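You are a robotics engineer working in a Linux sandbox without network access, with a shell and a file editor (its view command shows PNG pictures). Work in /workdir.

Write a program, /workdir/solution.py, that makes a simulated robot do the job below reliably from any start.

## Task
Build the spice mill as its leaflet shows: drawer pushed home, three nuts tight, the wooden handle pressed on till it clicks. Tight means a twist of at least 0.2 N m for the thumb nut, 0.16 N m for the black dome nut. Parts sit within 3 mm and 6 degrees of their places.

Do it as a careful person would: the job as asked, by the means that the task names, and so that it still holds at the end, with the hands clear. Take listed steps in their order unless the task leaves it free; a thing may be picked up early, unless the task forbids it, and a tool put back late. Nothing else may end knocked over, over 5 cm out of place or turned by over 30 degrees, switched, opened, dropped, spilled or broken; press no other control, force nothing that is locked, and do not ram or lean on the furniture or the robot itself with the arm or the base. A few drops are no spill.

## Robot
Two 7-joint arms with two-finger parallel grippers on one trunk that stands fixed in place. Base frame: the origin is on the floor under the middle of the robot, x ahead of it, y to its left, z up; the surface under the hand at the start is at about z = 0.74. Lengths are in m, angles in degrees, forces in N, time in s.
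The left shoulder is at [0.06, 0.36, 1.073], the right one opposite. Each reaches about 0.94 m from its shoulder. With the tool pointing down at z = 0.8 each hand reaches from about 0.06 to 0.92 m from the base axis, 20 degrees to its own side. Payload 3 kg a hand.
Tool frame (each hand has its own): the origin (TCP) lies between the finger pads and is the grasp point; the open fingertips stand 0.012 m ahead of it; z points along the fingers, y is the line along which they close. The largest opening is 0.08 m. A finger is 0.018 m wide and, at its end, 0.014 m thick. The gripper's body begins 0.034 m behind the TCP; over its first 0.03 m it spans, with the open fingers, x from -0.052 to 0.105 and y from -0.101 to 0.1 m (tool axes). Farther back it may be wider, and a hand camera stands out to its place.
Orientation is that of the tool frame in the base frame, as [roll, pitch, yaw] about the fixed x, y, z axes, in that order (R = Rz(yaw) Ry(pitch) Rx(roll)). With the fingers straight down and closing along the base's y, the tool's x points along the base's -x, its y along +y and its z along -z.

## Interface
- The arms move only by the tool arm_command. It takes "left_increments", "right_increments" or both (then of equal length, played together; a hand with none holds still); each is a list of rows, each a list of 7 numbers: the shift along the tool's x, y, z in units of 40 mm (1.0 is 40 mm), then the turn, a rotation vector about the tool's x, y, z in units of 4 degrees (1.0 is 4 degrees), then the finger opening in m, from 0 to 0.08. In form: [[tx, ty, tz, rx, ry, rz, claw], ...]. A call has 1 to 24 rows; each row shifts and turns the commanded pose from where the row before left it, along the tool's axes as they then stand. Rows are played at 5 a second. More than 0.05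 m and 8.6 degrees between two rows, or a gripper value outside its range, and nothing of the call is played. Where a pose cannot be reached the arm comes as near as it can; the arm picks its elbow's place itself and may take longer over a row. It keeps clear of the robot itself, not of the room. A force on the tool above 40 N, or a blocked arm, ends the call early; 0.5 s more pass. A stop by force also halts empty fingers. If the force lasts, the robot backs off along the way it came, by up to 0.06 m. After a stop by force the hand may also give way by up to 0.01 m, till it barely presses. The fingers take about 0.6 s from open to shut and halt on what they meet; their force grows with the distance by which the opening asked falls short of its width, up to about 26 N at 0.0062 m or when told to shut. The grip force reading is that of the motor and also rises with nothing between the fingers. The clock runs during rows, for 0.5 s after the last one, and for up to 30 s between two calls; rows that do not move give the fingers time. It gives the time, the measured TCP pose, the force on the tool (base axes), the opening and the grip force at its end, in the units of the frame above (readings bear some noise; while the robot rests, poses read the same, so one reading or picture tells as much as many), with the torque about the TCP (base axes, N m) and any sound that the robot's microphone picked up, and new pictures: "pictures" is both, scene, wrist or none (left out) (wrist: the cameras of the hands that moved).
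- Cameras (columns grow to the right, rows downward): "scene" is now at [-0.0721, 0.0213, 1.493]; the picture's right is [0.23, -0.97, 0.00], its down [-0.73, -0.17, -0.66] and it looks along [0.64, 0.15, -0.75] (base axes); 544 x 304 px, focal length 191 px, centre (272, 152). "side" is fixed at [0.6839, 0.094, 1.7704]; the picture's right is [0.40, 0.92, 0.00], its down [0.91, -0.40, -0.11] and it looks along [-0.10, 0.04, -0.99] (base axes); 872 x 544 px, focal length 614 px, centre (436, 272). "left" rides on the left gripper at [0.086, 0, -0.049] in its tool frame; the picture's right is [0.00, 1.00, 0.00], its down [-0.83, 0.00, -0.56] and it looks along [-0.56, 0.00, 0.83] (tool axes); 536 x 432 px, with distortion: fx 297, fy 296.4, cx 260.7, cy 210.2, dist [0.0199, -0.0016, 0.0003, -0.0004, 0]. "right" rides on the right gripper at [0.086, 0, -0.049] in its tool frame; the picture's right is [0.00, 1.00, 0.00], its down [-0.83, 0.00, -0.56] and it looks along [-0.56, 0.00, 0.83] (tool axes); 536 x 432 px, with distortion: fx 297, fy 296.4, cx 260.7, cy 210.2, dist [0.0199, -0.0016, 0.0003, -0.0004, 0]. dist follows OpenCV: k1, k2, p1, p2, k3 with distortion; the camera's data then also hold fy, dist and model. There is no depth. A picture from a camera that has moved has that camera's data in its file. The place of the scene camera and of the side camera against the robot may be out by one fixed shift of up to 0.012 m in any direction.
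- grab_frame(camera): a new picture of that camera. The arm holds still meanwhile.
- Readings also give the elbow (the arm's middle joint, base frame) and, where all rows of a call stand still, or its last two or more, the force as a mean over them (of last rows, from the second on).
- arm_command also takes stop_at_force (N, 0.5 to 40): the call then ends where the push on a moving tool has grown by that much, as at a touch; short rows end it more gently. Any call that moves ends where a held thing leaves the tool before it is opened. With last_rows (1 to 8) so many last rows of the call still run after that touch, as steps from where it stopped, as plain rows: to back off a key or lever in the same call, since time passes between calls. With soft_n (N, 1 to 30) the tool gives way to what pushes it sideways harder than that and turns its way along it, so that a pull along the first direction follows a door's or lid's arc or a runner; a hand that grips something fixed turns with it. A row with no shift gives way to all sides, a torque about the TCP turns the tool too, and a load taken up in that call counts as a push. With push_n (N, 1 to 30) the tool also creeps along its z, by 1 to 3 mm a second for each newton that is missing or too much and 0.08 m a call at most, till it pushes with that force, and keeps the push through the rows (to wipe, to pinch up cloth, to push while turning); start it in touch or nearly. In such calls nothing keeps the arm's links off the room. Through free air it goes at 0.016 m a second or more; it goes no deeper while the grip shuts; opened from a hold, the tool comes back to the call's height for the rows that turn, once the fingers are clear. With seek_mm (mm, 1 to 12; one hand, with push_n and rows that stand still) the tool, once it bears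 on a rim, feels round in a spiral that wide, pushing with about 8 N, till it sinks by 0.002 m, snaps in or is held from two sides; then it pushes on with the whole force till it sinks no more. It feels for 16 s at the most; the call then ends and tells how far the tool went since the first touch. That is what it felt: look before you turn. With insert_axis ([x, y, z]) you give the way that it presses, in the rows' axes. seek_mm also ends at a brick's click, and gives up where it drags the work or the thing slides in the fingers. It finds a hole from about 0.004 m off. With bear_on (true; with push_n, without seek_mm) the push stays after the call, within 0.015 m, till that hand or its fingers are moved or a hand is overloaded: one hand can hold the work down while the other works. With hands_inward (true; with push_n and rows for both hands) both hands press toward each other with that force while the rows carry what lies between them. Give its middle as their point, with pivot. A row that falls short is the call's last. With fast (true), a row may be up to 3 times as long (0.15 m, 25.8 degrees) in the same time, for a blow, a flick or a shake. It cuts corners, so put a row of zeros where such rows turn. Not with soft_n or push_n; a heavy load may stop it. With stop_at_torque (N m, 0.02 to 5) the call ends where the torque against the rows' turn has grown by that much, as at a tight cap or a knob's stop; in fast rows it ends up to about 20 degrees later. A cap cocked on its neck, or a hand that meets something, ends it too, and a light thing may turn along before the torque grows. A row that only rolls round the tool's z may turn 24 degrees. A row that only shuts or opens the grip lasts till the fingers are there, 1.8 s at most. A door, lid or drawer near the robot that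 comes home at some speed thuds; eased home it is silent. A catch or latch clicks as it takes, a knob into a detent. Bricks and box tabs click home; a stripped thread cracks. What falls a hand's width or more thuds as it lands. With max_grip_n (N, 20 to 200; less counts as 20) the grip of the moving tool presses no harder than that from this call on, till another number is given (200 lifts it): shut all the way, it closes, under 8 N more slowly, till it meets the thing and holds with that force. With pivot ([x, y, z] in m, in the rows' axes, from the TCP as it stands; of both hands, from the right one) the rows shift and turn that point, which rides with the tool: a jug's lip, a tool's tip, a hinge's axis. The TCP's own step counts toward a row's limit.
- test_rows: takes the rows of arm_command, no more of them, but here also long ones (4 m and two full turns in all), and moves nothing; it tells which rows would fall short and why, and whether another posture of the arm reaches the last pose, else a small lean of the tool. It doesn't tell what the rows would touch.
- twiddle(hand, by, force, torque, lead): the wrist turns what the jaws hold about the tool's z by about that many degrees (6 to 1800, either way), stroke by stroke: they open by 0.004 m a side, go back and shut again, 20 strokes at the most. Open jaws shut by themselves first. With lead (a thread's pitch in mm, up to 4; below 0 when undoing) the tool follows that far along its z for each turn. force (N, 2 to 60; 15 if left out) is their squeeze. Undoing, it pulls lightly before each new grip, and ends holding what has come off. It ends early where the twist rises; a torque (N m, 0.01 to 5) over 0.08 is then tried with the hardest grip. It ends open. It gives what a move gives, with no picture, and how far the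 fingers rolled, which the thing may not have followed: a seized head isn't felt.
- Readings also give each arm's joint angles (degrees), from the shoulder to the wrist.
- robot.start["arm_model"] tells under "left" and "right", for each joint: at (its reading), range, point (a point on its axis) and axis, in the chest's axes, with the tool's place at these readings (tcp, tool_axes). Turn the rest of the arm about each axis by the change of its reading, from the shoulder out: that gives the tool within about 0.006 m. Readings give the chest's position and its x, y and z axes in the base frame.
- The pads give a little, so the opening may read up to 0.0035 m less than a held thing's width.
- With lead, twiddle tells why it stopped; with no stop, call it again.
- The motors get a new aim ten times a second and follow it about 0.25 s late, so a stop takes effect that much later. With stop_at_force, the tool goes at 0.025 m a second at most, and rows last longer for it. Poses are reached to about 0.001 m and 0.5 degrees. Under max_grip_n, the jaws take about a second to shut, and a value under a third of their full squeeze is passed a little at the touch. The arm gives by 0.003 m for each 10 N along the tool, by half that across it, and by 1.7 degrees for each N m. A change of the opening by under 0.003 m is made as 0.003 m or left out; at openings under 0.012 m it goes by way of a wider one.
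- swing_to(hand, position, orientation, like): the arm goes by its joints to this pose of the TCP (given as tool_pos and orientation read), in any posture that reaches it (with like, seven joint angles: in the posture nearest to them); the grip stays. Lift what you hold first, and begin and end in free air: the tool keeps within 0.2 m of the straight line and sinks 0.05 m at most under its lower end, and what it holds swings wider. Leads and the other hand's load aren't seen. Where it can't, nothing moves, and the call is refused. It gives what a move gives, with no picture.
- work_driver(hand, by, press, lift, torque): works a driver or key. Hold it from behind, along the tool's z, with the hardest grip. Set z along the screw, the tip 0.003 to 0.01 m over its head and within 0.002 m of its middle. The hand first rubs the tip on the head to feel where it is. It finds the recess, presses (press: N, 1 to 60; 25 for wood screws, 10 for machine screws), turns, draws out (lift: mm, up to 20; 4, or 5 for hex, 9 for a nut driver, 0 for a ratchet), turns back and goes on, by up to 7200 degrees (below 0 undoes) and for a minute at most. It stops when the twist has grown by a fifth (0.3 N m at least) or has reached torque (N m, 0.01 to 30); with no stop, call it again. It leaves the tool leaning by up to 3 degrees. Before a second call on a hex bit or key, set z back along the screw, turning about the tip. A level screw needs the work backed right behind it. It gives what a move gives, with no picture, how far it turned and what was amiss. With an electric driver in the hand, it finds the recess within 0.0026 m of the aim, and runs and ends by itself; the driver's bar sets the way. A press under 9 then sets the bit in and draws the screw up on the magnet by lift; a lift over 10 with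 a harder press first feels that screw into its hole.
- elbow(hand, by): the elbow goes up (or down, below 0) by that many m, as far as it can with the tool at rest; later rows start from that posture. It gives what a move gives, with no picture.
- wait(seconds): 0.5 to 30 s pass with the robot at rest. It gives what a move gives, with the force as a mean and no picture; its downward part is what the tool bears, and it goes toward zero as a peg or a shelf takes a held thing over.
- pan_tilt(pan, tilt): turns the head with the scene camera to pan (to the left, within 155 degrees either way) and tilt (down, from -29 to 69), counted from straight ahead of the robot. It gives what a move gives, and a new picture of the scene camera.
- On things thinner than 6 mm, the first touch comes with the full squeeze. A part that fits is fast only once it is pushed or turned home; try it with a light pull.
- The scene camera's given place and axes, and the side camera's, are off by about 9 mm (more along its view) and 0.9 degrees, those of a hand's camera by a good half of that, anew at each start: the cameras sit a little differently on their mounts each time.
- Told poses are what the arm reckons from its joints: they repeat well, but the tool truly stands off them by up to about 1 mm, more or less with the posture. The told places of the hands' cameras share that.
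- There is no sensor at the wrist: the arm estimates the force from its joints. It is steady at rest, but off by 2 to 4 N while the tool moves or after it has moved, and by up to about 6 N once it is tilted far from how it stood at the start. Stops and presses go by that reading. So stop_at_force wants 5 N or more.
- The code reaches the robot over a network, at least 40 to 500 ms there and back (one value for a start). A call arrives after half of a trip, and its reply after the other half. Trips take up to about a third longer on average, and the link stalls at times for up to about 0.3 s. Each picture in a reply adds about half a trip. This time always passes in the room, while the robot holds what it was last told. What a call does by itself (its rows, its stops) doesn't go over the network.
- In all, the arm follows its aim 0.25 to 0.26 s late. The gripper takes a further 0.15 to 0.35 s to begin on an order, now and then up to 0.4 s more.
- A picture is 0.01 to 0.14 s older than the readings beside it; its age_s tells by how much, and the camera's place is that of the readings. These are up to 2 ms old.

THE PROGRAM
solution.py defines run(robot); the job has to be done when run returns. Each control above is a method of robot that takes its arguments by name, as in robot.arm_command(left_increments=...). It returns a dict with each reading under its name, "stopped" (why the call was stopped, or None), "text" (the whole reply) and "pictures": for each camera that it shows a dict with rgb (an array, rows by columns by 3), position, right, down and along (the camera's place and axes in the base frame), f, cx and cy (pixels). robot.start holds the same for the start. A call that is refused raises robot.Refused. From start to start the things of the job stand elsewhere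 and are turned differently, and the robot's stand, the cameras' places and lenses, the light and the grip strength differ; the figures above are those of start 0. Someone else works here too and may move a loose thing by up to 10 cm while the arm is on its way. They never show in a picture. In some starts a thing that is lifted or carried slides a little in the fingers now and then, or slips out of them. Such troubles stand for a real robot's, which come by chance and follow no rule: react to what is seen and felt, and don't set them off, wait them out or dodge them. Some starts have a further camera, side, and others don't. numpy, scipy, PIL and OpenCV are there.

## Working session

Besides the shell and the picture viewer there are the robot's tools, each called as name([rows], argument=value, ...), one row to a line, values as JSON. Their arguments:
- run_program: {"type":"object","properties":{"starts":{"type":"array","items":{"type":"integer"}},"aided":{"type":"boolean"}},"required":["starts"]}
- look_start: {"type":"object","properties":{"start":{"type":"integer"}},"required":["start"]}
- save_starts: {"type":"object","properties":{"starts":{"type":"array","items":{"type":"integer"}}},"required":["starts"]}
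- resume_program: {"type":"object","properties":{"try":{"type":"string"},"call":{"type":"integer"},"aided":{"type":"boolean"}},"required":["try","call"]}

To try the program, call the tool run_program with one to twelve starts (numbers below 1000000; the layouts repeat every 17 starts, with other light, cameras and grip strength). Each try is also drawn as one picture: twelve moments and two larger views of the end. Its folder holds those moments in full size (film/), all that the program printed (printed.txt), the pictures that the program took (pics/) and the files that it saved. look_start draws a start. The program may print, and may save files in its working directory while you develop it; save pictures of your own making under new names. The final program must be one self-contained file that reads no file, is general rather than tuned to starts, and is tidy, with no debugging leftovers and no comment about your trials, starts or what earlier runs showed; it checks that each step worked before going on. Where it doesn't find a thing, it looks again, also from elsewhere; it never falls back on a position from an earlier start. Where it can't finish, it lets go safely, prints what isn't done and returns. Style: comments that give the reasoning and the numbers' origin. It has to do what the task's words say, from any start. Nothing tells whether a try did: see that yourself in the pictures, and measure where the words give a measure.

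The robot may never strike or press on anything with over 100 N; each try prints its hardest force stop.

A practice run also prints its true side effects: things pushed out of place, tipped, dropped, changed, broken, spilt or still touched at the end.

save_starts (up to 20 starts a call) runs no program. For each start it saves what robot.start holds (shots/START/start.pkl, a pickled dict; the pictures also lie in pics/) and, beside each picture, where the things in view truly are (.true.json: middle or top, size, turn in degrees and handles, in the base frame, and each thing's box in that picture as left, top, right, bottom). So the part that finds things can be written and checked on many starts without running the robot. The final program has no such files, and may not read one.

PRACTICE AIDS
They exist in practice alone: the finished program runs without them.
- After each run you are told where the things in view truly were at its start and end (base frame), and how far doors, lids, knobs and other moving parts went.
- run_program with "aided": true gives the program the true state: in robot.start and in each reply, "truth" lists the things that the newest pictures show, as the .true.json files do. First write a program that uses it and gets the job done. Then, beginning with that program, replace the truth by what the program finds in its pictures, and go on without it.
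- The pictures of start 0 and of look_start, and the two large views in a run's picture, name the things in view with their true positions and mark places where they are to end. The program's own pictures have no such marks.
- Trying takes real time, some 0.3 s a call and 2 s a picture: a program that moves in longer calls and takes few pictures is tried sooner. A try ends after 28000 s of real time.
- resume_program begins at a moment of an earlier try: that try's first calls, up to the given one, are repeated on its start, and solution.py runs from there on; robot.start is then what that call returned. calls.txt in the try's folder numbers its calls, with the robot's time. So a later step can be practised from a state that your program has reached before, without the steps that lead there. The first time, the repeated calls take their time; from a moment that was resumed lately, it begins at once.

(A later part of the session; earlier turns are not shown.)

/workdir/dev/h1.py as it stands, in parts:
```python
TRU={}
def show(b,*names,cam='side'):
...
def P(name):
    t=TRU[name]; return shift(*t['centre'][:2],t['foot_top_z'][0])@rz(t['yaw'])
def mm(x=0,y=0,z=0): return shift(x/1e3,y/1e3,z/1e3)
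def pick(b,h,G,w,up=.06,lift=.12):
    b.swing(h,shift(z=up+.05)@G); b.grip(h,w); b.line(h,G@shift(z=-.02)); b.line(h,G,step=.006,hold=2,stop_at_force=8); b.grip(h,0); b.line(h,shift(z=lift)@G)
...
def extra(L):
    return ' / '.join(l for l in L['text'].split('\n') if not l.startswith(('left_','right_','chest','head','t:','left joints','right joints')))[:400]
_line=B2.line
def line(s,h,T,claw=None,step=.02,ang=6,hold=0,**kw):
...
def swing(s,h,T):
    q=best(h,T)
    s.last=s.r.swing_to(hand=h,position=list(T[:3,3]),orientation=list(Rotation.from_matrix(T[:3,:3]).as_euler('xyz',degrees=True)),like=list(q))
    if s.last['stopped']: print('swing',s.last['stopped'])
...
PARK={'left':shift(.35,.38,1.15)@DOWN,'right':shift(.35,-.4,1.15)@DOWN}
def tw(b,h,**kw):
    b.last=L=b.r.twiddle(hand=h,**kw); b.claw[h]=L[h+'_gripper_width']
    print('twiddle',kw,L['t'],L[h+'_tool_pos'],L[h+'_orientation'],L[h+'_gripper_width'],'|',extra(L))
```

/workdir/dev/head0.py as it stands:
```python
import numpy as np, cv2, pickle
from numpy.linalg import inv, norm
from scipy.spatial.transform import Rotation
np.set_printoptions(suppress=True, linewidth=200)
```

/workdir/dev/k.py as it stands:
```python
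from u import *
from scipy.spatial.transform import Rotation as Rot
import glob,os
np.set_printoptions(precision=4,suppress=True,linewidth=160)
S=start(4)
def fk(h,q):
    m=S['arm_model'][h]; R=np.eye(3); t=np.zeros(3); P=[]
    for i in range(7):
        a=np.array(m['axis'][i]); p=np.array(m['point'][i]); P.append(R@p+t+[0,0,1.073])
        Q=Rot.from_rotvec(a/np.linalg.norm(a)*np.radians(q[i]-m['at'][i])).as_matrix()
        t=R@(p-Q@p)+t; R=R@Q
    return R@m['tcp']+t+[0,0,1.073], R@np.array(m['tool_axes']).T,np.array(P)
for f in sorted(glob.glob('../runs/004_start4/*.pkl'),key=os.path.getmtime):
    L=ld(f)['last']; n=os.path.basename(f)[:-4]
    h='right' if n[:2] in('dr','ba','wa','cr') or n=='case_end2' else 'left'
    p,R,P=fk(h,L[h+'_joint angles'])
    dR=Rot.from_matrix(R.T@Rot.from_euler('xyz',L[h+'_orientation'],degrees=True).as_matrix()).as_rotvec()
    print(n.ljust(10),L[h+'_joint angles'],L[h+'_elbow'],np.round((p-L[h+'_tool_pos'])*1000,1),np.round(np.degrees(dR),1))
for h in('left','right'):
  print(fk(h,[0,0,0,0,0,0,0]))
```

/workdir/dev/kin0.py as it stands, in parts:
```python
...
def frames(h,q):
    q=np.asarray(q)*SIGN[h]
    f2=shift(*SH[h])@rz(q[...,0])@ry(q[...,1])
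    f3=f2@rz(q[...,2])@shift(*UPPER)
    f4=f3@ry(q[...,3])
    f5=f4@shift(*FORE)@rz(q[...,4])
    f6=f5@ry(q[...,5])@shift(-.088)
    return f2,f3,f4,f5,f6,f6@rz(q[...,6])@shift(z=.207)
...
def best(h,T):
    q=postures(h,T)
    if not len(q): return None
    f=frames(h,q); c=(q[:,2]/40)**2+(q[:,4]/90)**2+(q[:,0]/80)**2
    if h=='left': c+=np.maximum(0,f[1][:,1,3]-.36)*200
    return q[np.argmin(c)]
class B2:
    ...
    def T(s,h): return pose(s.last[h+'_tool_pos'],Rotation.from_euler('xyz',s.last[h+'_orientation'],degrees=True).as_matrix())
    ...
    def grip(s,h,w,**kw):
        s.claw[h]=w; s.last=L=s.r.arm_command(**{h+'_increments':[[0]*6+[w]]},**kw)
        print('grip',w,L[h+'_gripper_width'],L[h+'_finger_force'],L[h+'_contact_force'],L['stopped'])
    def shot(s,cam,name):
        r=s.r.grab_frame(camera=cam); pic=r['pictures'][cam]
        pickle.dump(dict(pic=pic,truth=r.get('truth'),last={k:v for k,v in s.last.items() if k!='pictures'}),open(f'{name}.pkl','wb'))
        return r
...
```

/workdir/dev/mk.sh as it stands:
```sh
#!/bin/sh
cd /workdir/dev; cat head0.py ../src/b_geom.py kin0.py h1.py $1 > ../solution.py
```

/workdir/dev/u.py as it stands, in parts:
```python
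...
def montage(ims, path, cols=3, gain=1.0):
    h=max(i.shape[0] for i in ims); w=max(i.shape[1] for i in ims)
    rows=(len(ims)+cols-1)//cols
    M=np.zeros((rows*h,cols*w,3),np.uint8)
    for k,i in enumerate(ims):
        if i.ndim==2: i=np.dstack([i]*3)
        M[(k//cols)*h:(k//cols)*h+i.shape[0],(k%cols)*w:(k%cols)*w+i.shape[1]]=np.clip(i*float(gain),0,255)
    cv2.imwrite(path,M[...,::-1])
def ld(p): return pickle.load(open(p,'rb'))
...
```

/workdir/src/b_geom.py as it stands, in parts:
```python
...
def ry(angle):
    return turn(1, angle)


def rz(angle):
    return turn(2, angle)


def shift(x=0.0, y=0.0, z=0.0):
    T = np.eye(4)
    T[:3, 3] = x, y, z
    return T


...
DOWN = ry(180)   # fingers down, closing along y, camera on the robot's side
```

View /workdir/pics/a.png

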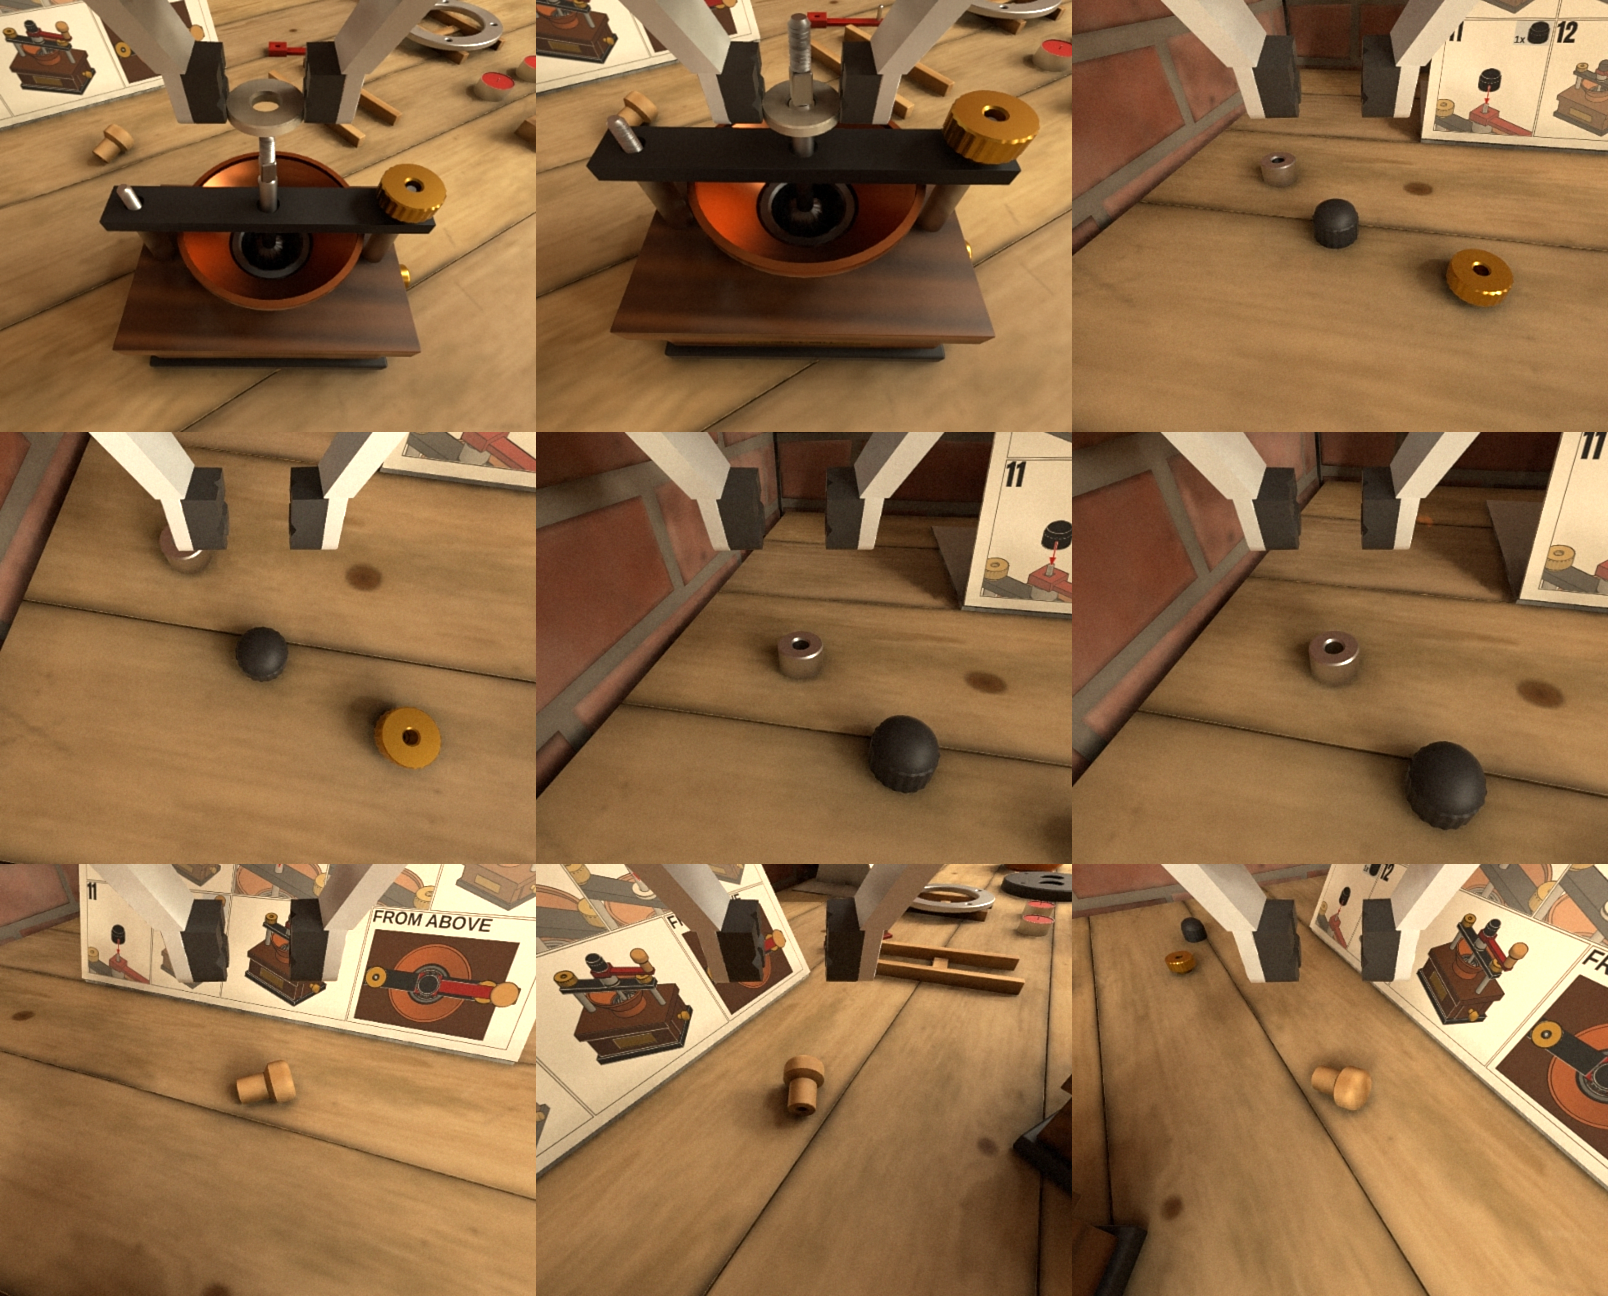

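```bash
cd /workdir/dev
cat > t9.py <<'EOF'
def run(robot):
    b=B2(robot); h='left'; b.claw[h]=.02; b.claw['right']=.04; b.swing(h,PARK[h]); show(b)
    C=P('mill case'); g=mm(z=17)@ry(-20)@DOWN
    print('COLLAR')
    pick(b,h,shift(.724,.455,.74)@rz(70)@g,.04,lift=.21); show(b,'steel collar')
    G=shift(*(C@mm(0,0,117))[:3,3])@rz(-29)@g
    b.swing(h,mm(z=80)@G); b.line(h,mm(z=45)@G,hold=2); b.shot(h,'co0'); show(b,'steel collar')
    b.line(h,mm(z=-3)@G,step=.003,stop_at_force=6,hold=1); show(b,'steel collar'); b.shot(h,'co1')
    b.grip(h,.04); b.line(h,mm(z=80)@G); show(b,'steel collar')
    b.swing(h,PARK[h]); h='right'
    print('CRANK'); K=P('red crank')@mm(-39.5); g=mm(z=14)@rz(180)@DOWN
    pick(b,h,K@g,.04,lift=.21); show(b,'red crank')
    G=C@mm(z=133)@g
    b.swing(h,mm(z=70)@G); b.line(h,mm(z=30)@G,hold=2); b.shot(h,'cr0'); show(b,'red crank')
    b.line(h,mm(z=-3)@G,step=.002,stop_at_force=6,hold=1); show(b,'red crank','mill spindle'); b.shot(h,'cr1')
    for k in range(3):
        b.last=L=robot.arm_command(right_increments=[[0,0,0,0,0,-.25,0]]*6,push_n=4); print(L['right_tool_pos'],L['right_orientation'],L['right_contact_force'],extra(L)); show(b,'red crank','mill spindle')
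    b.shot(h,'cr2')
EOF
./mk.sh t9.py
```

```text
(no output)
```

resume_program(try="011_start4", call=160, aided=true)

```text
start 4: the program ran to its end; ended at 549 s after 41 calls; force stops 1, the hardest at 40 N; side effects: ml crank is still touched; picture: runs/012_start4/film.png
truly, at the start (base frame, m): mill case middle [0.484, 0.02, 0.802], turned -120.0 degrees; mill drawer middle [0.44, -0.174, 0.758], turned -59.0 degrees; grinding ring middle [0.623, 0.046, 0.751], turned -143.0 degrees; mill spindle middle [0.445, 0.212, 0.792], turned -26.0 degrees; copper hopper middle [0.569, 0.223, 0.76], turned -116.0 degrees; bridge bar middle [0.616, -0.161, 0.758], turned -81.0 degrees; nylon washer middle [0.725, -0.115, 0.756], turned -81.0 degrees; steel collar middle [0.724, 0.455, 0.748], turned -14.0 degrees; red crank middle [0.784, -0.188, 0.751], turned -120.0 degrees; thumb nut middle [0.642, 0.329, 0.747], turned -89.0 degrees; thumb nut middle [0.75, 0.015, 0.747], turned -37.0 degrees; black dome nut middle [0.67, 0.402, 0.751], turned -59.0 degrees; wooden crank handle middle [0.702, 0.098, 0.753], turned 118.0 degrees; spindle holder middle [0.505, 0.35, 0.749], turned -90.0 degrees; brass post middle [0.5, -0.319, 0.787], turned -90.0 degrees; mill parts rest middle [0.67, -0.153, 0.747], turned -81.0 degrees
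truly, at the end (base frame, m): mill case middle [0.489, 0.03, 0.802], turned -120.0 degrees; mill drawer middle [0.474, 0.003, 0.77], turned -120.0 degrees; grinding ring middle [0.489, 0.029, 0.807], turned -119.0 degrees; mill spindle middle [0.489, 0.03, 0.843], turned -18.0 degrees; copper hopper middle [0.489, 0.029, 0.824], turned -55.0 degrees; bridge bar middle [0.49, 0.03, 0.849], turned -120.0 degrees; nylon washer middle [0.489, 0.03, 0.855], turned -119.0 degrees; steel collar middle [0.489, 0.029, 0.865], turned -112.0 degrees; red crank middle [0.481, -0.008, 0.884], turned -102.0 degrees; thumb nut middle [0.642, 0.329, 0.747], turned -89.0 degrees; thumb nut middle [0.458, -0.025, 0.86], turned -19.0 degrees; black dome nut middle [0.67, 0.402, 0.751], turned -59.0 degrees; wooden crank handle middle [0.702, 0.098, 0.753], turned 118.0 degrees; mill parts rest middle [0.67, -0.153, 0.747], turned -81.0 degrees; spindle holder middle [0.505, 0.35, 0.749], turned -90.0 degrees; brass post middle [0.5, -0.319, 0.787], turned -90.0 degrees
COLLAR
grip 0.04 0.0399 0.1 [1.4, -0.5, -1.3] None
line [-0.8 -0.2 -0.7] [0.2, -2.4, -0.3] [0.26, 0.02, -0.15] 0.0399 | stops so far: 1, the hardest at 40 N
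grip 0 0.024 42.3 [0.9, -0.5, 1.3] None
   TRUE steel collar [0.49, 0.028, 0.91] -113.0 1 in case [  1.2   1.9 170. ]
line [-0.4  0.1  2.5] [-1.3, -0.5, 0.5] [0.08, 0.13, -0.11] 0.024 | stops so far: 1, the hardest at 40 N / stopped in row 17 (left hand): the force on the tool changed by as much as was asked; the commanded pose now lies on the row's line, as far along as the tool got
   TRUE steel collar [0.49, 0.029, 0.865] -113.0 1 in case [  0.4   1.4 125. ]
grip 0.04 0.04 0.0 [-1.1, -0.7, 0.1] None
   TRUE steel collar [0.49, 0.029, 0.865] -113.0 0 in case [  0.4   1.4 125. ]
CRANK
grip 0.04 0.0396 0.0 [-1.7, 1.3, 0.1] None
line [-0.3 -0.2  0.2] [-2.2, 0.1, 0.0] [0.02, -0.21, 0.01] 0.0396 | stops so far: 1, the hardest at 40 N
grip 0 0.0236 42.4 [-1.4, 0.6, 0.0] None
   TRUE red crank [0.784, -0.189, 0.96] -120.0 1 in case [ 42.2 365.  220. ]
   TRUE red crank [0.47, -0.004, 0.913] -119.0 1 in case [ 38.9   0.5 173. ]
line [ 0.5  0.4 10.8] [0.6, 0.8, 0.5] [-0.17, -0.06, -0.01] 0.0236 | stops so far: 1, the hardest at 40 N / stopped in row 14 (right hand): the force on the tool changed by as much as was asked; the commanded pose now lies on the row's line, as far along as the tool got
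   TRUE mill spindle [0.489, 0.03, 0.843] -16.0 1 in case [  0.   0. 103.]
   TRUE red crank [0.469, -0.004, 0.892] -120.0 0 in case [ 39.4  -0.3 152. ]
[0.4893, 0.0302, 0.8916] [179.8, -0.1, -114.0] [1.0, -0.2, 0.6] stops so far: 1, the hardest at 40 N
   TRUE mill spindle [0.489, 0.029, 0.843] -17.0 1 in case [  0.9   0.5 103. ]
   TRUE red crank [0.473, -0.006, 0.889] -114.0 0 in case [ 39.2   4.1 149. ]
[0.489, 0.0301, 0.887] [180.0, -0.1, -108.0] [-1.3, 1.5, 2.0] stops so far: 1, the hardest at 40 N
   TRUE mill spindle [0.489, 0.03, 0.843] -18.0 1 in case [  0.   0. 103.]
   TRUE red crank [0.477, -0.007, 0.884] -108.0 0 in case [ 38.    8.1 144. ]
[0.4891, 0.0302, 0.887] [-180.0, -0.2, -102.3] [-2.4, -1.0, 5.1] stops so far: 1, the hardest at 40 N
   TRUE mill spindle [0.489, 0.03, 0.843] -18.0 1 in case [  0.   0. 103.]
   TRUE red crank [0.481, -0.008, 0.884] -102.0 0 in case [ 36.9  12.1 144. ]
```

```bash
cd /workdir/dev; tail -1 ../runs/012_start4/calls.txt
sed -i "s/'left joints','right joints'/'left joints','right joints','stops so far'/" h1.py
cat > t10.py <<'EOF'
def run(robot):
    b=B2(robot); h='right'; b.claw[h]=0; b.claw['left']=.04; show(b); C=P('mill case')
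    for a in (-15,-15,12):
        b.line(h,b.T(h)@rz(-a),ang=3,hold=2,pictures='none'); show(b,'red crank','mill spindle')
    b.grip(h,.04); b.line(h,mm(z=80)@b.T(h)); show(b,'red crank','mill spindle'); b.swing(h,PARK[h]); h='left'
    print('DOME'); g=mm(z=16)@ry(-0)@DOWN
    pick(b,h,shift(.67,.402,.74)@rz(61)@g,.04,lift=.21); show(b,'black dome nut')
    G=shift(*(C@mm(0,0,143))[:3,3])@rz(-29)@g
    b.swing(h,mm(z=60)@G); b.line(h,mm(z=20)@G,hold=2); b.shot(h,'dn0'); show(b,'black dome nut')
    b.line(h,mm(z=-3)@G,step=.002,stop_at_force=6,hold=1); show(b,'black dome nut'); b.shot(h,'dn1')
    for k in range(3):
        tw(b,h,by=720,lead=1,torque=.2); show(b,'black dome nut','red crank','mill spindle')
EOF
./mk.sh t10.py
```

```text
201 548.8 s grab_frame
```

resume_program(try="012_start4", call=201, aided=true)

```text
start 4: the program ran to its end; ended at 743 s after 31 calls; force stops 0; side effects: none; picture: runs/013_start4/film.png
truly, at the start (base frame, m): mill case middle [0.484, 0.02, 0.802], turned -120.0 degrees; mill drawer middle [0.44, -0.174, 0.758], turned -59.0 degrees; grinding ring middle [0.623, 0.046, 0.751], turned -143.0 degrees; mill spindle middle [0.445, 0.212, 0.792], turned -26.0 degrees; copper hopper middle [0.569, 0.223, 0.76], turned -116.0 degrees; bridge bar middle [0.616, -0.161, 0.758], turned -81.0 degrees; nylon washer middle [0.725, -0.115, 0.756], turned -81.0 degrees; steel collar middle [0.724, 0.455, 0.748], turned -14.0 degrees; red crank middle [0.784, -0.188, 0.751], turned -120.0 degrees; thumb nut middle [0.642, 0.329, 0.747], turned -89.0 degrees; thumb nut middle [0.75, 0.015, 0.747], turned -37.0 degrees; black dome nut middle [0.67, 0.402, 0.751], turned -59.0 degrees; wooden crank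 handle middle [0.702, 0.098, 0.753], turned 118.0 degrees; spindle holder middle [0.505, 0.35, 0.749], turned -90.0 degrees; brass post middle [0.5, -0.319, 0.787], turned -90.0 degrees; mill parts rest middle [0.67, -0.153, 0.747], turned -81.0 degrees
truly, at the end (base frame, m): mill case middle [0.489, 0.03, 0.802], turned -120.0 degrees; mill drawer middle [0.474, 0.003, 0.77], turned -120.0 degrees; grinding ring middle [0.489, 0.029, 0.807], turned -119.0 degrees; mill spindle middle [0.489, 0.03, 0.843], turned 92.0 degrees; copper hopper middle [0.489, 0.029, 0.824], turned -55.0 degrees; bridge bar middle [0.49, 0.03, 0.849], turned -120.0 degrees; nylon washer middle [0.489, 0.03, 0.855], turned -123.0 degrees; steel collar middle [0.489, 0.03, 0.865], turned -120.0 degrees; red crank middle [0.529, 0.031, 0.881], turned 2.0 degrees; thumb nut middle [0.642, 0.329, 0.747], turned -89.0 degrees; thumb nut middle [0.458, -0.025, 0.86], turned -19.0 degrees; black dome nut middle [0.489, 0.03, 0.899], turned -146.0 degrees; wooden crank handle middle [0.702, 0.098, 0.753], turned 118.0 degrees; mill parts rest middle [0.67, -0.153, 0.747], turned -81.0 degrees; spindle holder middle [0.505, 0.35, 0.749], turned -90.0 degrees; brass post middle [0.5, -0.319, 0.787], turned -90.0 degrees
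in case [  0.9   0.5 103. ]
   TRUE red crank [0.471, -0.005, 0.884] -117.0 0 in case [ 39.3   1.9 144. ]
line [ 0.2 -0.2  0. ] [0.6, 0.8, 5.6] [-0.07, -0.14, -0.18] 0.0236 | 
   TRUE mill spindle [0.489, 0.029, 0.843] -34.0 1 in case [  0.9   0.5 103. ]
   TRUE red crank [0.463, 0.001, 0.884] -132.0 0 in case [ 38.1  -8.  144. ]
line [-0.4  0.3  0. ] [-0.2, 0.9, 2.8] [-0.28, -0.28, -0.15] 0.0236 | 
   TRUE mill spindle [0.489, 0.03, 0.843] -33.0 1 in case [  0.   0. 103.]
   TRUE red crank [0.469, -0.004, 0.884] -120.0 0 in case [ 39.4  -0.3 144. ]
grip 0.04 0.0394 0.0 [-2.2, 1.4, -1.5] None
   TRUE mill spindle [0.49, 0.03, 0.843] -33.0 0 in case [ -0.5   0.9 103. ]
   TRUE red crank [0.47, -0.004, 0.882] -121.0 5 in case [ 38.9   0.5 142. ]
DOME
grip 0.04 0.04 0.0 [-0.3, 0.4, -0.6] None
line [ 0.7 -1.1  0.3] [-0.4, -1.0, 0.7] [0.13, -0.08, -0.02] 0.04 | 
grip 0 0.025 42.4 [-0.4, -0.9, 0.7] None
   TRUE black dome nut [0.67, 0.402, 0.961] -58.0 1 in case [-412.7  -29.2  221. ]
   TRUE black dome nut [0.489, 0.028, 0.914] -148.0 0 in case [  1.7   1.  174. ]
line [-0.5  0.5  9.5] [0.6, -0.5, -0.3] [0.1, -0.03, -0.02] 0.025 | stopped in row 10 (left hand): the force on the tool changed by as much as was asked; the commanded pose now lies on the row's line, as far along as the tool got
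   TRUE black dome nut [0.49, 0.029, 0.9] -148.0 0 in case [  0.4   1.4 160. ]
twiddle {'by': 720, 'lead': 1, 'torque': 0.2} 635.5 [0.4893, 0.0309, 0.906] [179.5, -0.8, -29.7] 0.0394 | fingers rolled: 720.0 / strokes: 5
   TRUE mill spindle [0.49, 0.03, 0.843] 166.0 0 in case [ -0.5   0.9 103. ]
   TRUE red crank [0.499, 0.068, 0.881] 76.0 7 in case [-37.9 -10.3 141. ]
   TRUE black dome nut [0.49, 0.03, 0.9] -148.0 0 in case [ -0.5   0.9 160. ]
twiddle {'by': 720, 'lead': 1, 'torque': 0.2} 689.1 [0.4895, 0.0309, 0.9064] [179.0, -1.0, -30.1] 0.0394 | fingers rolled: 720.0 / strokes: 5
   TRUE mill spindle [0.49, 0.03, 0.843] -15.0 0 in case [ -0.5   0.9 103. ]
   TRUE red crank [0.48, -0.008, 0.882] -104.0 5 in case [ 37.4  11.2 142. ]
   TRUE black dome nut [0.49, 0.03, 0.899] -148.0 0 in case [ -0.5   0.9 159. ]
twiddle {'by': 720, 'lead': 1, 'torque': 0.2} 742.5 [0.4883, 0.0317, 0.9063] [178.3, -1.5, -29.8] 0.0394 | fingers rolled: 720.0 / strokes: 5
   TRUE mill spindle [0.489, 0.03, 0.843] 92.0 0 in case [  0.   0. 103.]
   TRUE red crank [0.529, 0.031, 0.881] 2.0 7 in case [-20.9  34.1 141. ]
   TRUE black dome nut [0.489, 0.03, 0.899] -146.0 0 in case [  0.   0. 159.]
```

```bash
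cd /workdir/dev
tail -14 ../runs/013_start4/calls.txt | tr '\n' ';'; cat head0.py ../src/b_geom.py kin0.py h1.py > /tmp/k.py; cat >> /tmp/k.py <<'EOF'
for az in (-150,-120,-90,-60):
  for lam in (50,60,70,80,90):
    for flip in (0,180):
        G=shift(.489,.03,.74)@rz(az)@mm(83.5,0,146)@ry(lam)@rz(flip)@DOWN@mm(z=-7)
        q=best('right',G); print(az,lam,'camdown' if flip else 'camup',None if q is None else (np.round(q),np.round(frames('right',q)[3][:3,3],2)))
EOF
python /tmp/k.py
```

```text
219 580.7 s grab_frame;220 583.9 s swing_to;221 586.4 s arm_command;222 586.9 s grab_frame;223 587.6 s grab_frame;224 590.7 s arm_command;225 591.2 s grab_frame;226 591.9 s grab_frame;227 635.5 s twiddle;228 636.0 s grab_frame;229 689.1 s twiddle;230 689.5 s grab_frame;231 742.5 s twiddle;232 743.0 s grab_frame;-150 50 camup (array([  41.,    7.,    3.,  143., -149.,   22.,  -20.]), array([ 0.34, -0.09,  1.09]))
-150 50 camdown (array([  41.,    7.,    3.,  143., -149.,   22., -200.]), array([ 0.34, -0.09,  1.09]))
-150 60 camup (array([  34.,    6.,   13.,  148., -154.,   37.,  -14.]), array([ 0.3 , -0.1 ,  1.07]))
-150 60 camdown (array([  34.,    6.,   13.,  148., -154.,   37., -194.]), array([ 0.3 , -0.1 ,  1.07]))
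-150 70 camup (array([  27.,    8.,   21.,  153., -157.,   53.,  -11.]), array([ 0.28, -0.11,  1.04]))
-150 70 camdown (array([  27.,    8.,   21.,  153., -157.,   53., -191.]), array([ 0.28, -0.11,  1.04]))
-150 80 camup (array([  34.,   12.,   17.,  156., -158.,   70.,   -8.]), array([ 0.25, -0.12,  1.01]))
-150 80 camdown (array([  34.,   12.,   17.,  156., -158.,   70., -188.]), array([ 0.25, -0.12,  1.01]))
-150 90 camup (array([  42.,   18.,   11.,  157., -158.,   86.,   -5.]), array([ 0.24, -0.13,  0.97]))
-150 90 camdown (array([  42.,   18.,   11.,  157., -158.,   86., -185.]), array([ 0.24, -0.13,  0.97]))
-120 50 camup (array([ 32.,   7.,   7., 143., 138.,  24.,  25.]), array([ 0.36, -0.12,  1.08]))
-120 50 camdown (array([  32.,    7.,    7.,  143.,  138.,   24., -155.]), array([ 0.36, -0.12,  1.08]))
-120 60 camup (array([ 25.,   7.,  10., 148., 144.,  37.,  16.]), array([ 0.35, -0.15,  1.07]))
-120 60 camdown (array([  25.,    7.,   10.,  148.,  144.,   37., -164.]), array([ 0.35, -0.15,  1.07]))
-120 70 camup (array([ 19.,   9.,  13., 151., 146.,  52.,  10.]), array([ 0.35, -0.18,  1.04]))
-120 70 camdown (array([  19.,    9.,   13.,  151.,  146.,   52., -170.]), array([ 0.35, -0.18,  1.04]))
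-120 80 camup (array([ 26.,  13.,   3., 154., 147.,  68.,   7.]), array([ 0.34, -0.21,  1.01]))
-120 80 camdown (array([  26.,   13.,    3.,  154.,  147.,   68., -173.]), array([ 0.34, -0.21,  1.01]))
-120 90 camup (array([ 13.,  19.,  11., 154., 144.,  82.,   1.]), array([ 0.34, -0.23,  0.97]))
-120 90 camdown (array([  13.,   19.,   11.,  154.,  144.,   82., -179.]), array([ 0.34, -0.23,  0.97]))
-90 50 camup (array([-21.,  18.,  48., 138.,  79.,  32.,  43.]), array([ 0.43, -0.18,  1.07]))
-90 50 camdown (array([ -21.,   18.,   48.,  138.,   79.,   32., -137.]), array([ 0.43, -0.18,  1.07]))
-90 60 camup (array([ 64.,  20., -42., 138., 100.,  65.,  34.]), array([ 0.44, -0.2 ,  1.06]))
-90 60 camdown (array([  64.,   20.,  -42.,  138.,  100.,   65., -146.]), array([ 0.44, -0.2 ,  1.06]))
-90 70 camup (array([ 54.,  22., -36., 138., 104.,  75.,  28.]), array([ 0.45, -0.23,  1.03]))
-90 70 camdown (array([  54.,   22.,  -36.,  138.,  104.,   75., -152.]), array([ 0.45, -0.23,  1.03]))
-90 80 camup (array([ 32.,  23., -16., 137., 104.,  81.,  22.]), array([ 0.46, -0.25,  1.  ]))
-90 80 camdown (array([  32.,   23.,  -16.,  137.,  104.,   81., -158.]), array([ 0.46, -0.25,  1.  ]))
-90 90 camup (array([  1.,  29.,  12., 134.,  99.,  81.,  16.]), array([ 0.46, -0.27,  0.97]))
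-90 90 camdown (array([   1.,   29.,   12.,  134.,   99.,   81., -164.]), array([ 0.46, -0.27,  0.97]))
-60 50 camup (array([ 19.,  25.,   2., 116.,  56.,  64.,  43.]), array([ 0.54, -0.18,  1.07]))
-60 50 camdown (array([  19.,   25.,    2.,  116.,   56.,   64., -137.]), array([ 0.54, -0.18,  1.07]))
-60 60 camup (array([  8.,  30.,  11., 114.,  58.,  70.,  40.]), array([ 0.56, -0.2 ,  1.05]))
-60 60 camdown (array([   8.,   30.,   11.,  114.,   58.,   70., -140.]), array([ 0.56, -0.2 ,  1.05]))
-60 70 camup (array([  2.,  34.,  14., 111.,  61.,  76.,  37.]), array([ 0.57, -0.22,  1.03]))
-60 70 camdown (array([   2.,   34.,   14.,  111.,   61.,   76., -143.]), array([ 0.57, -0.22,  1.03]))
-60 80 camup (array([  2.,  39.,  12., 108.,  65.,  85.,  34.]), array([ 0.59, -0.24,  1.  ]))
-60 80 camdown (array([   2.,   39.,   12.,  108.,   65.,   85., -146.]), array([ 0.59, -0.24,  1.  ]))
-60 90 camup (array([  8.,  44.,   4., 105.,  72.,  97.,  31.]), array([ 0.6 , -0.25,  0.96]))
-60 90 camdown (array([   8.,   44.,    4.,  105.,   72.,   97., -149.]), array([ 0.6 , -0.25,  0.96]))
```

```bash
cd /workdir/dev; cat > t11.py <<'EOF'
def run(robot):
    b=B2(robot); h='right'; b.claw[h]=.04; b.claw['left']=0; show(b); C=P('mill case')
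    G=C@mm(83.5,0,140)@ry(80)@rz(180)@DOWN@mm(z=-7)
    b.swing(h,mm(z=20)@G@mm(z=-90)); b.grip(h,.02); b.line(h,G@mm(z=-40)); b.shot(h,'hold0'); b.line(h,G,step=.005,stop_at_force=8,hold=1); b.shot(h,'hold1')
    h='left'
    for by in (60,1080,1080,1080):
        tw(b,h,by=by,lead=1,torque=.25); show(b,'black dome nut','red crank','mill spindle'); print(b.last['right_contact_force'],b.last['right_tool_pos'])
        if b.last['stopped']: break
    b.shot('right','hold2'); b.shot('scene','hold3')
    for t in (.16,.2,.25,.3):
        tw(b,h,by=20,lead=1,torque=t); show(b,'black dome nut','red crank')
EOF
./mk.sh t11.py
```

```text
(no output)
```

resume_program(try="013_start4", call=226, aided=true)

```text
start 4: the program ran to its end; ended at 826 s after 25 calls; force stops 0; side effects: none; picture: runs/014_start4/film.png
truly, at the start (base frame, m): mill case middle [0.484, 0.02, 0.802], turned -120.0 degrees; mill drawer middle [0.44, -0.174, 0.758], turned -59.0 degrees; grinding ring middle [0.623, 0.046, 0.751], turned -143.0 degrees; mill spindle middle [0.445, 0.212, 0.792], turned -26.0 degrees; copper hopper middle [0.569, 0.223, 0.76], turned -116.0 degrees; bridge bar middle [0.616, -0.161, 0.758], turned -81.0 degrees; nylon washer middle [0.725, -0.115, 0.756], turned -81.0 degrees; steel collar middle [0.724, 0.455, 0.748], turned -14.0 degrees; red crank middle [0.784, -0.188, 0.751], turned -120.0 degrees; thumb nut middle [0.642, 0.329, 0.747], turned -89.0 degrees; thumb nut middle [0.75, 0.015, 0.747], turned -37.0 degrees; black dome nut middle [0.67, 0.402, 0.751], turned -59.0 degrees; wooden crank handle middle [0.702, 0.098, 0.753], turned 118.0 degrees; spindle holder middle [0.505, 0.35, 0.749], turned -90.0 degrees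; brass post middle [0.5, -0.319, 0.787], turned -90.0 degrees; mill parts rest middle [0.67, -0.153, 0.747], turned -81.0 degrees
truly, at the end (base frame, m): mill case middle [0.489, 0.03, 0.802], turned -120.0 degrees; mill drawer middle [0.474, 0.003, 0.77], turned -120.0 degrees; grinding ring middle [0.489, 0.029, 0.807], turned -119.0 degrees; mill spindle middle [0.49, 0.03, 0.843], turned -42.0 degrees; copper hopper middle [0.489, 0.029, 0.824], turned -55.0 degrees; bridge bar middle [0.49, 0.029, 0.849], turned -120.0 degrees; nylon washer middle [0.49, 0.03, 0.855], turned -120.0 degrees; steel collar middle [0.49, 0.029, 0.865], turned -115.0 degrees; red crank middle [0.469, -0.003, 0.884], turned -123.0 degrees; thumb nut middle [0.642, 0.329, 0.747], turned -89.0 degrees; thumb nut middle [0.458, -0.025, 0.86], turned -19.0 degrees; black dome nut middle [0.49, 0.03, 0.894], turned -156.0 degrees; wooden crank handle middle [0.702, 0.098, 0.753], turned 118.0 degrees; mill parts rest middle [0.67, -0.153, 0.747], turned -81.0 degrees; brass post middle [0.5, -0.319, 0.787], turned -90.0 degrees; brass post middle [0.5, -0.363, 0.787], turned -90.0 degrees
.0302, 0.9024] [-179.8, -0.2, -79.2] 0.0398 | fingers rolled: 1070.0 / strokes: 7
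   TRUE mill spindle [0.489, 0.03, 0.843] -41.0 0 in case [  0.   0. 103.]
   TRUE red crank [0.469, -0.003, 0.884] -122.0 0 in case [ 38.6  -0.8 144. ]
   TRUE black dome nut [0.489, 0.03, 0.897] 178.0 0 in case [  0.   0. 157.]
[-3.1, 4.0, 3.8] [0.4437, -0.0481, 0.8808]
twiddle {'by': 1080, 'lead': 1, 'torque': 0.25} 745.5 [0.489, 0.03, 0.899] [-179.4, -0.1, -79.5] 0.0394 | fingers rolled: 900.0 / strokes: 6
   TRUE mill spindle [0.489, 0.03, 0.843] -42.0 0 in case [  0.   0. 103.]
   TRUE red crank [0.469, -0.003, 0.884] -123.0 0 in case [ 38.6  -0.8 144. ]
   TRUE black dome nut [0.489, 0.03, 0.895] 8.0 0 in case [  0.   0. 155.]
[-3.4, 3.4, 3.2] [0.4437, -0.0481, 0.8808]
twiddle {'by': 1080, 'lead': 1, 'torque': 0.25} 772.9 [0.4886, 0.0304, 0.8979] [-179.9, -0.4, -23.7] 0.0404 | fingers rolled: 135.0 / strokes: 3 / stopped: the twist at the wrist rose to the torque asked for
   TRUE mill spindle [0.49, 0.03, 0.843] -40.0 0 in case [ -0.5   0.9 103. ]
   TRUE red crank [0.469, -0.003, 0.883] -123.0 1 in case [ 38.6  -0.8 143. ]
   TRUE black dome nut [0.49, 0.03, 0.894] -150.0 0 in case [ -0.5   0.9 154. ]
[-3.1, 5.1, 2.7] [0.4437, -0.0481, 0.8807]
twiddle {'by': 20, 'lead': 1, 'torque': 0.16} 789.3 [0.4886, 0.0305, 0.8982] [-179.7, -0.5, -46.3] 0.0398 | fingers rolled: 20.0 / strokes: 2
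   TRUE red crank [0.469, -0.003, 0.884] -122.0 0 in case [ 38.6  -0.8 144. ]
   TRUE black dome nut [0.489, 0.03, 0.894] -151.0 0 in case [  0.   0. 154.]
twiddle {'by': 20, 'lead': 1, 'torque': 0.2} 803.6 [0.489, 0.0304, 0.8981] [-179.8, -0.5, -54.1] 0.0391 | fingers rolled: 2.0 / strokes: 2 / stopped: the twist at the wrist rose to the torque asked for
   TRUE red crank [0.469, -0.003, 0.883] -122.0 1 in case [ 38.6  -0.8 143. ]
   TRUE black dome nut [0.489, 0.03, 0.894] -154.0 0 in case [  0.   0. 154.]
twiddle {'by': 20, 'lead': 1, 'torque': 0.25} 811.0 [0.4893, 0.03, 0.8982] [-179.8, -0.6, -74.0] 0.0393 | fingers rolled: 20.0 / strokes: 1
   TRUE red crank [0.469, -0.003, 0.884] -122.0 0 in case [ 38.6  -0.8 144. ]
   TRUE black dome nut [0.489, 0.03, 0.894] -156.0 0 in case [  0.   0. 154.]
twiddle {'by': 20, 'lead': 1, 'torque': 0.3} 825.5 [0.49, 0.0302, 0.898] [179.9, -0.7, -38.9] 0.0394 | fingers rolled: 20.0 / strokes: 1
   TRUE red crank [0.469, -0.003, 0.884] -123.0 0 in case [ 38.6  -0.8 144. ]
   TRUE black dome nut [0.49, 0.03, 0.894] -156.0 0 in case [ -0.5   0.9 154. ]
```

```bash
cd /workdir/dev; head -12 ../runs/014_start4/printed.txt | cut -c1-250; tail -22 ../runs/014_start4/calls.txt | tr '\n' ';'; python -c "
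from u import *
montage([ld(f'../runs/014_start4/{n}.pkl')['pic']['rgb'][::s,::s] for n,s in (('hold0',-1),('hold1',-1),('hold2',-1),('hold3',1))],'../pics/a.png',2,1.5)"
```

```text
grip 0.02 0.0195 0.0 [-4.9, 3.7, 2.8] None
line [ 0.1  0.2 -0.6] [-4.1, 3.6, 3.2] [-0.54, -0.39, -0.37] 0.0195 | 
twiddle {'by': 60, 'lead': 1, 'torque': 0.25} 611.8 [0.4888, 0.0306, 0.9057] [179.7, 0.3, 90.7] 0.0394 | fingers rolled: 60.0 / strokes: 1
   TRUE mill spindle [0.49, 0.03, 0.843] -41.0 0 in case [ -0.5   0.9 103. ]
   TRUE red crank [0.469, -0.003, 0.884] -122.0 1 in case [ 38.6  -0.8 144. ]
   TRUE black dome nut [0.49, 0.03, 0.9] 152.0 0 in case [ -0.5   0.9 160. ]
[-4.2, 3.6, 3.3] [0.4438, -0.0482, 0.8806]
twiddle {'by': 1080, 'lead': 1, 'torque': 0.25} 680.1 [0.4892, 0.0302, 0.9024] [-179.8, -0.2, -79.2] 0.0398 | fingers rolled: 1070.0 / strokes: 7
   TRUE mill spindle [0.489, 0.03, 0.843] -41.0 0 in case [  0.   0. 103.]
   TRUE red crank [0.469, -0.003, 0.884] -122.0 0 in case [ 38.6  -0.8 144. ]
   TRUE black dome nut [0.489, 0.03, 0.897] 178.0 0 in case [  0.   0. 157.]
[-3.1, 4.0, 3.8] [0.4437, -0.0481, 0.8808]
230 601.0 s arm_command;231 601.4 s grab_frame;232 604.6 s arm_command;233 605.1 s grab_frame;234 611.8 s twiddle;235 612.3 s grab_frame;236 680.1 s twiddle;237 680.6 s grab_frame;238 745.5 s twiddle;239 745.9 s grab_frame;240 772.9 s twiddle;241 773.3 s grab_frame;242 774.0 s grab_frame;243 774.7 s grab_frame;244 789.3 s twiddle;245 789.8 s grab_frame;246 803.6 s twiddle;247 804.1 s grab_frame;248 811.0 s twiddle;249 811.5 s grab_frame;250 825.5 s twiddle;251 825.9 s grab_frame;
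```

View /workdir/pics/a.png

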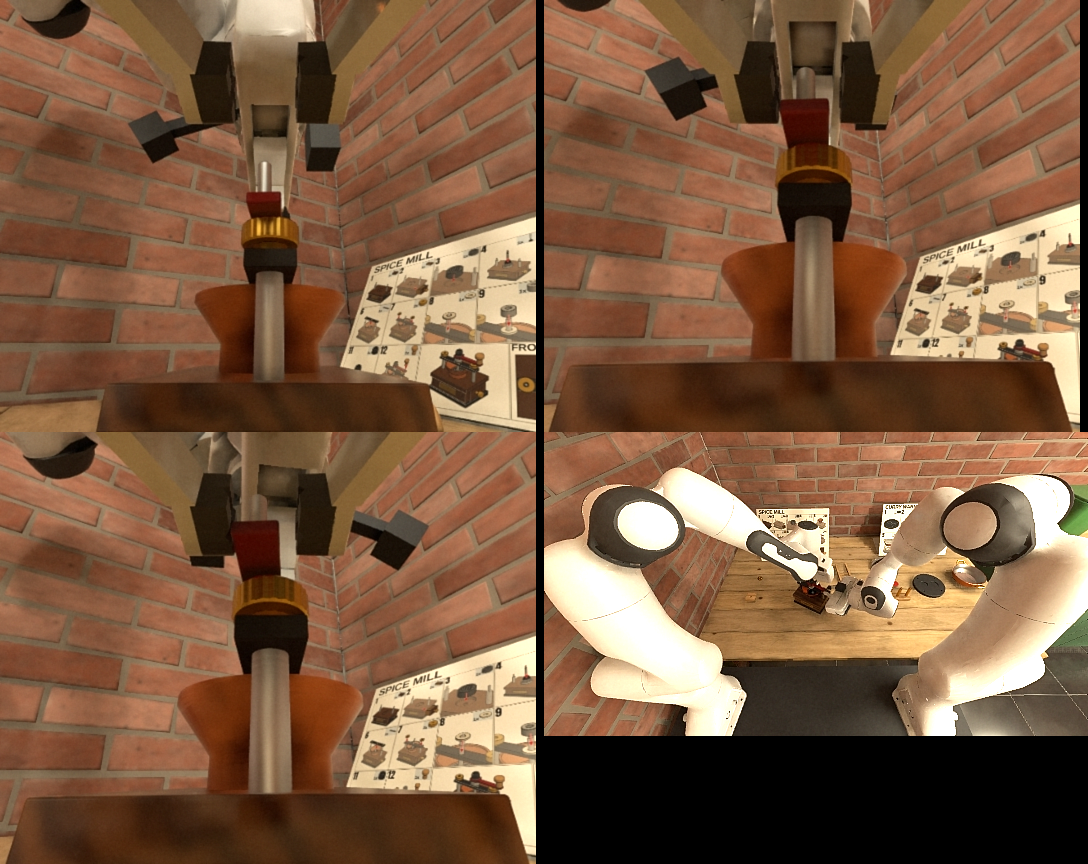

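```bash
cd /workdir/dev
cat > t12.py <<'EOF'
def run(robot):
    b=B2(robot); h='left'; b.claw[h]=.04; b.claw['right']=.02; r=show(b); C=P('mill case'); print([t for t in r['truth'] if 'dome' in t['name']])
    def st(a,n):
        for k in range(n):
            b.last=L=robot.arm_command(left_increments=[[0,0,0,0,0,a/4,b.claw[h]]]+[[0]*6+[b.claw[h]]]*3)
            s=''
            if b.claw[h]==0 and k%2:
                show(b); s=[TRU[n]['yaw'] for n in('black dome nut','mill spindle','red crank')]
            print(a,L['left_orientation'][2],L['left_ft_torque'][2],L['left_gripper_width'],L['right_contact_force'],s,extra(L))
    st(3,2); st(-3,2); b.grip(h,0); st(2,14); st(-3,8)
EOF
./mk.sh t12.py
```

```text
(no output)
```

resume_program(try="014_start4", call=240, aided=true)

```text
start 4: the program ran to its end; ended at 829 s after 39 calls; force stops 0; side effects: ml crank is still touched; ml top is still touched; picture: runs/015_start4/film.png
truly, at the start (base frame, m): mill case middle [0.484, 0.02, 0.802], turned -120.0 degrees; mill drawer middle [0.44, -0.174, 0.758], turned -59.0 degrees; grinding ring middle [0.623, 0.046, 0.751], turned -143.0 degrees; mill spindle middle [0.445, 0.212, 0.792], turned -26.0 degrees; copper hopper middle [0.569, 0.223, 0.76], turned -116.0 degrees; bridge bar middle [0.616, -0.161, 0.758], turned -81.0 degrees; nylon washer middle [0.725, -0.115, 0.756], turned -81.0 degrees; steel collar middle [0.724, 0.455, 0.748], turned -14.0 degrees; red crank middle [0.784, -0.188, 0.751], turned -120.0 degrees; thumb nut middle [0.642, 0.329, 0.747], turned -89.0 degrees; thumb nut middle [0.75, 0.015, 0.747], turned -37.0 degrees; black dome nut middle [0.67, 0.402, 0.751], turned -59.0 degrees; wooden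 crank handle middle [0.702, 0.098, 0.753], turned 118.0 degrees; spindle holder middle [0.505, 0.35, 0.749], turned -90.0 degrees; brass post middle [0.5, -0.319, 0.787], turned -90.0 degrees; mill parts rest middle [0.67, -0.153, 0.747], turned -81.0 degrees
truly, at the end (base frame, m): mill case middle [0.489, 0.03, 0.802], turned -120.0 degrees; mill drawer middle [0.475, 0.003, 0.77], turned -120.0 degrees; grinding ring middle [0.489, 0.028, 0.807], turned -119.0 degrees; mill spindle middle [0.49, 0.029, 0.843], turned -20.0 degrees; copper hopper middle [0.489, 0.029, 0.824], turned -55.0 degrees; bridge bar middle [0.49, 0.029, 0.849], turned -120.0 degrees; nylon washer middle [0.49, 0.029, 0.855], turned -120.0 degrees; steel collar middle [0.49, 0.029, 0.865], turned -115.0 degrees; red crank middle [0.472, -0.005, 0.884], turned -119.0 degrees; thumb nut middle [0.642, 0.329, 0.747], turned -89.0 degrees; thumb nut middle [0.458, -0.025, 0.86], turned -19.0 degrees; black dome nut middle [0.491, 0.029, 0.895], turned -136.0 degrees; wooden crank handle middle [0.702, 0.098, 0.753], turned 118.0 degrees; mill parts rest middle [0.67, -0.153, 0.747], turned -81.0 degrees; brass post middle [0.5, -0.319, 0.787], turned -90.0 degrees; brass post middle [0.5, -0.363, 0.787], turned -90.0 degrees
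[{'name': 'black dome nut', 'centre': [0.49, 0.03, 0.894], 'size': [0.026, 0.026, 0.022], 'yaw': -150.0, 'tilt': 0, 'foot_top_z': [0.883, 0.905]}]
3 -26.8 -0.21 0.0404 [-3.1, 5.1, 2.6]  
3 -29.6 -0.15 0.0404 [-3.1, 5.2, 2.6]  
-3 -26.9 -0.26 0.0404 [-3.1, 5.1, 2.7]  
-3 -23.9 -0.15 0.0404 [-3.1, 5.2, 2.7]  
grip 0 0.025 42.0 [-0.1, 0.3, 0.8] None
2 -25.7 -0.13 0.025 [-3.2, 5.2, 2.8]  
2 -27.2 0.11 0.025 [-5.1, 5.9, 3.4] [-153.0, -43.0, -124.0] 
2 -29.4 0.19 0.025 [-5.4, 6.2, 3.6]  
2 -31.4 0.17 0.025 [-5.5, 6.1, 3.4] [-157.0, -44.0, -124.0] 
2 -33.4 0.22 0.025 [-5.4, 6.1, 3.3]  
2 -34.9 0.33 0.025 [-6.5, 6.3, 3.6] [-160.0, -44.0, -125.0] 
2 -37.0 0.34 0.025 [-6.3, 6.3, 3.6]  
2 -38.9 0.27 0.025 [-6.0, 6.1, 3.8] [-160.0, -44.0, -125.0] 
2 -41.2 0.17 0.025 [-5.6, 5.9, 3.8]  
2 -43.0 0.13 0.025 [-5.3, 5.6, 3.8] [-160.0, -44.0, -124.0] 
2 -45.5 0.1 0.025 [-4.9, 5.4, 3.6]  
2 -47.5 0.07 0.0248 [-4.4, 4.8, 3.5] [-159.0, -43.0, -124.0] 
2 -49.4 -0.06 0.0248 [-3.7, 4.1, 3.3]  
2 -51.4 -0.02 0.0246 [-4.2, 4.5, 3.4] [-159.0, -43.0, -124.0] 
-3 -48.9 -0.08 0.0246 [-2.6, 3.9, 3.6]  
-3 -45.8 -0.17 0.0246 [-2.6, 3.9, 3.6] [-154.0, -38.0, -123.0] 
-3 -42.9 -0.16 0.0246 [-2.6, 4.0, 3.6]  
-3 -39.8 -0.2 0.0246 [-2.6, 4.0, 3.6] [-148.0, -32.0, -123.0] 
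-3 -36.6 -0.15 0.0246 [-2.6, 4.0, 3.7]  
-3 -33.9 -0.14 0.0246 [-2.6, 3.8, 3.6] [-142.0, -26.0, -122.0] 
-3 -30.8 -0.17 0.0246 [-2.6, 3.9, 3.5]  
-3 -28.1 -0.39 0.0246 [-1.1, 2.9, 2.8] [-136.0, -20.0, -119.0]
```

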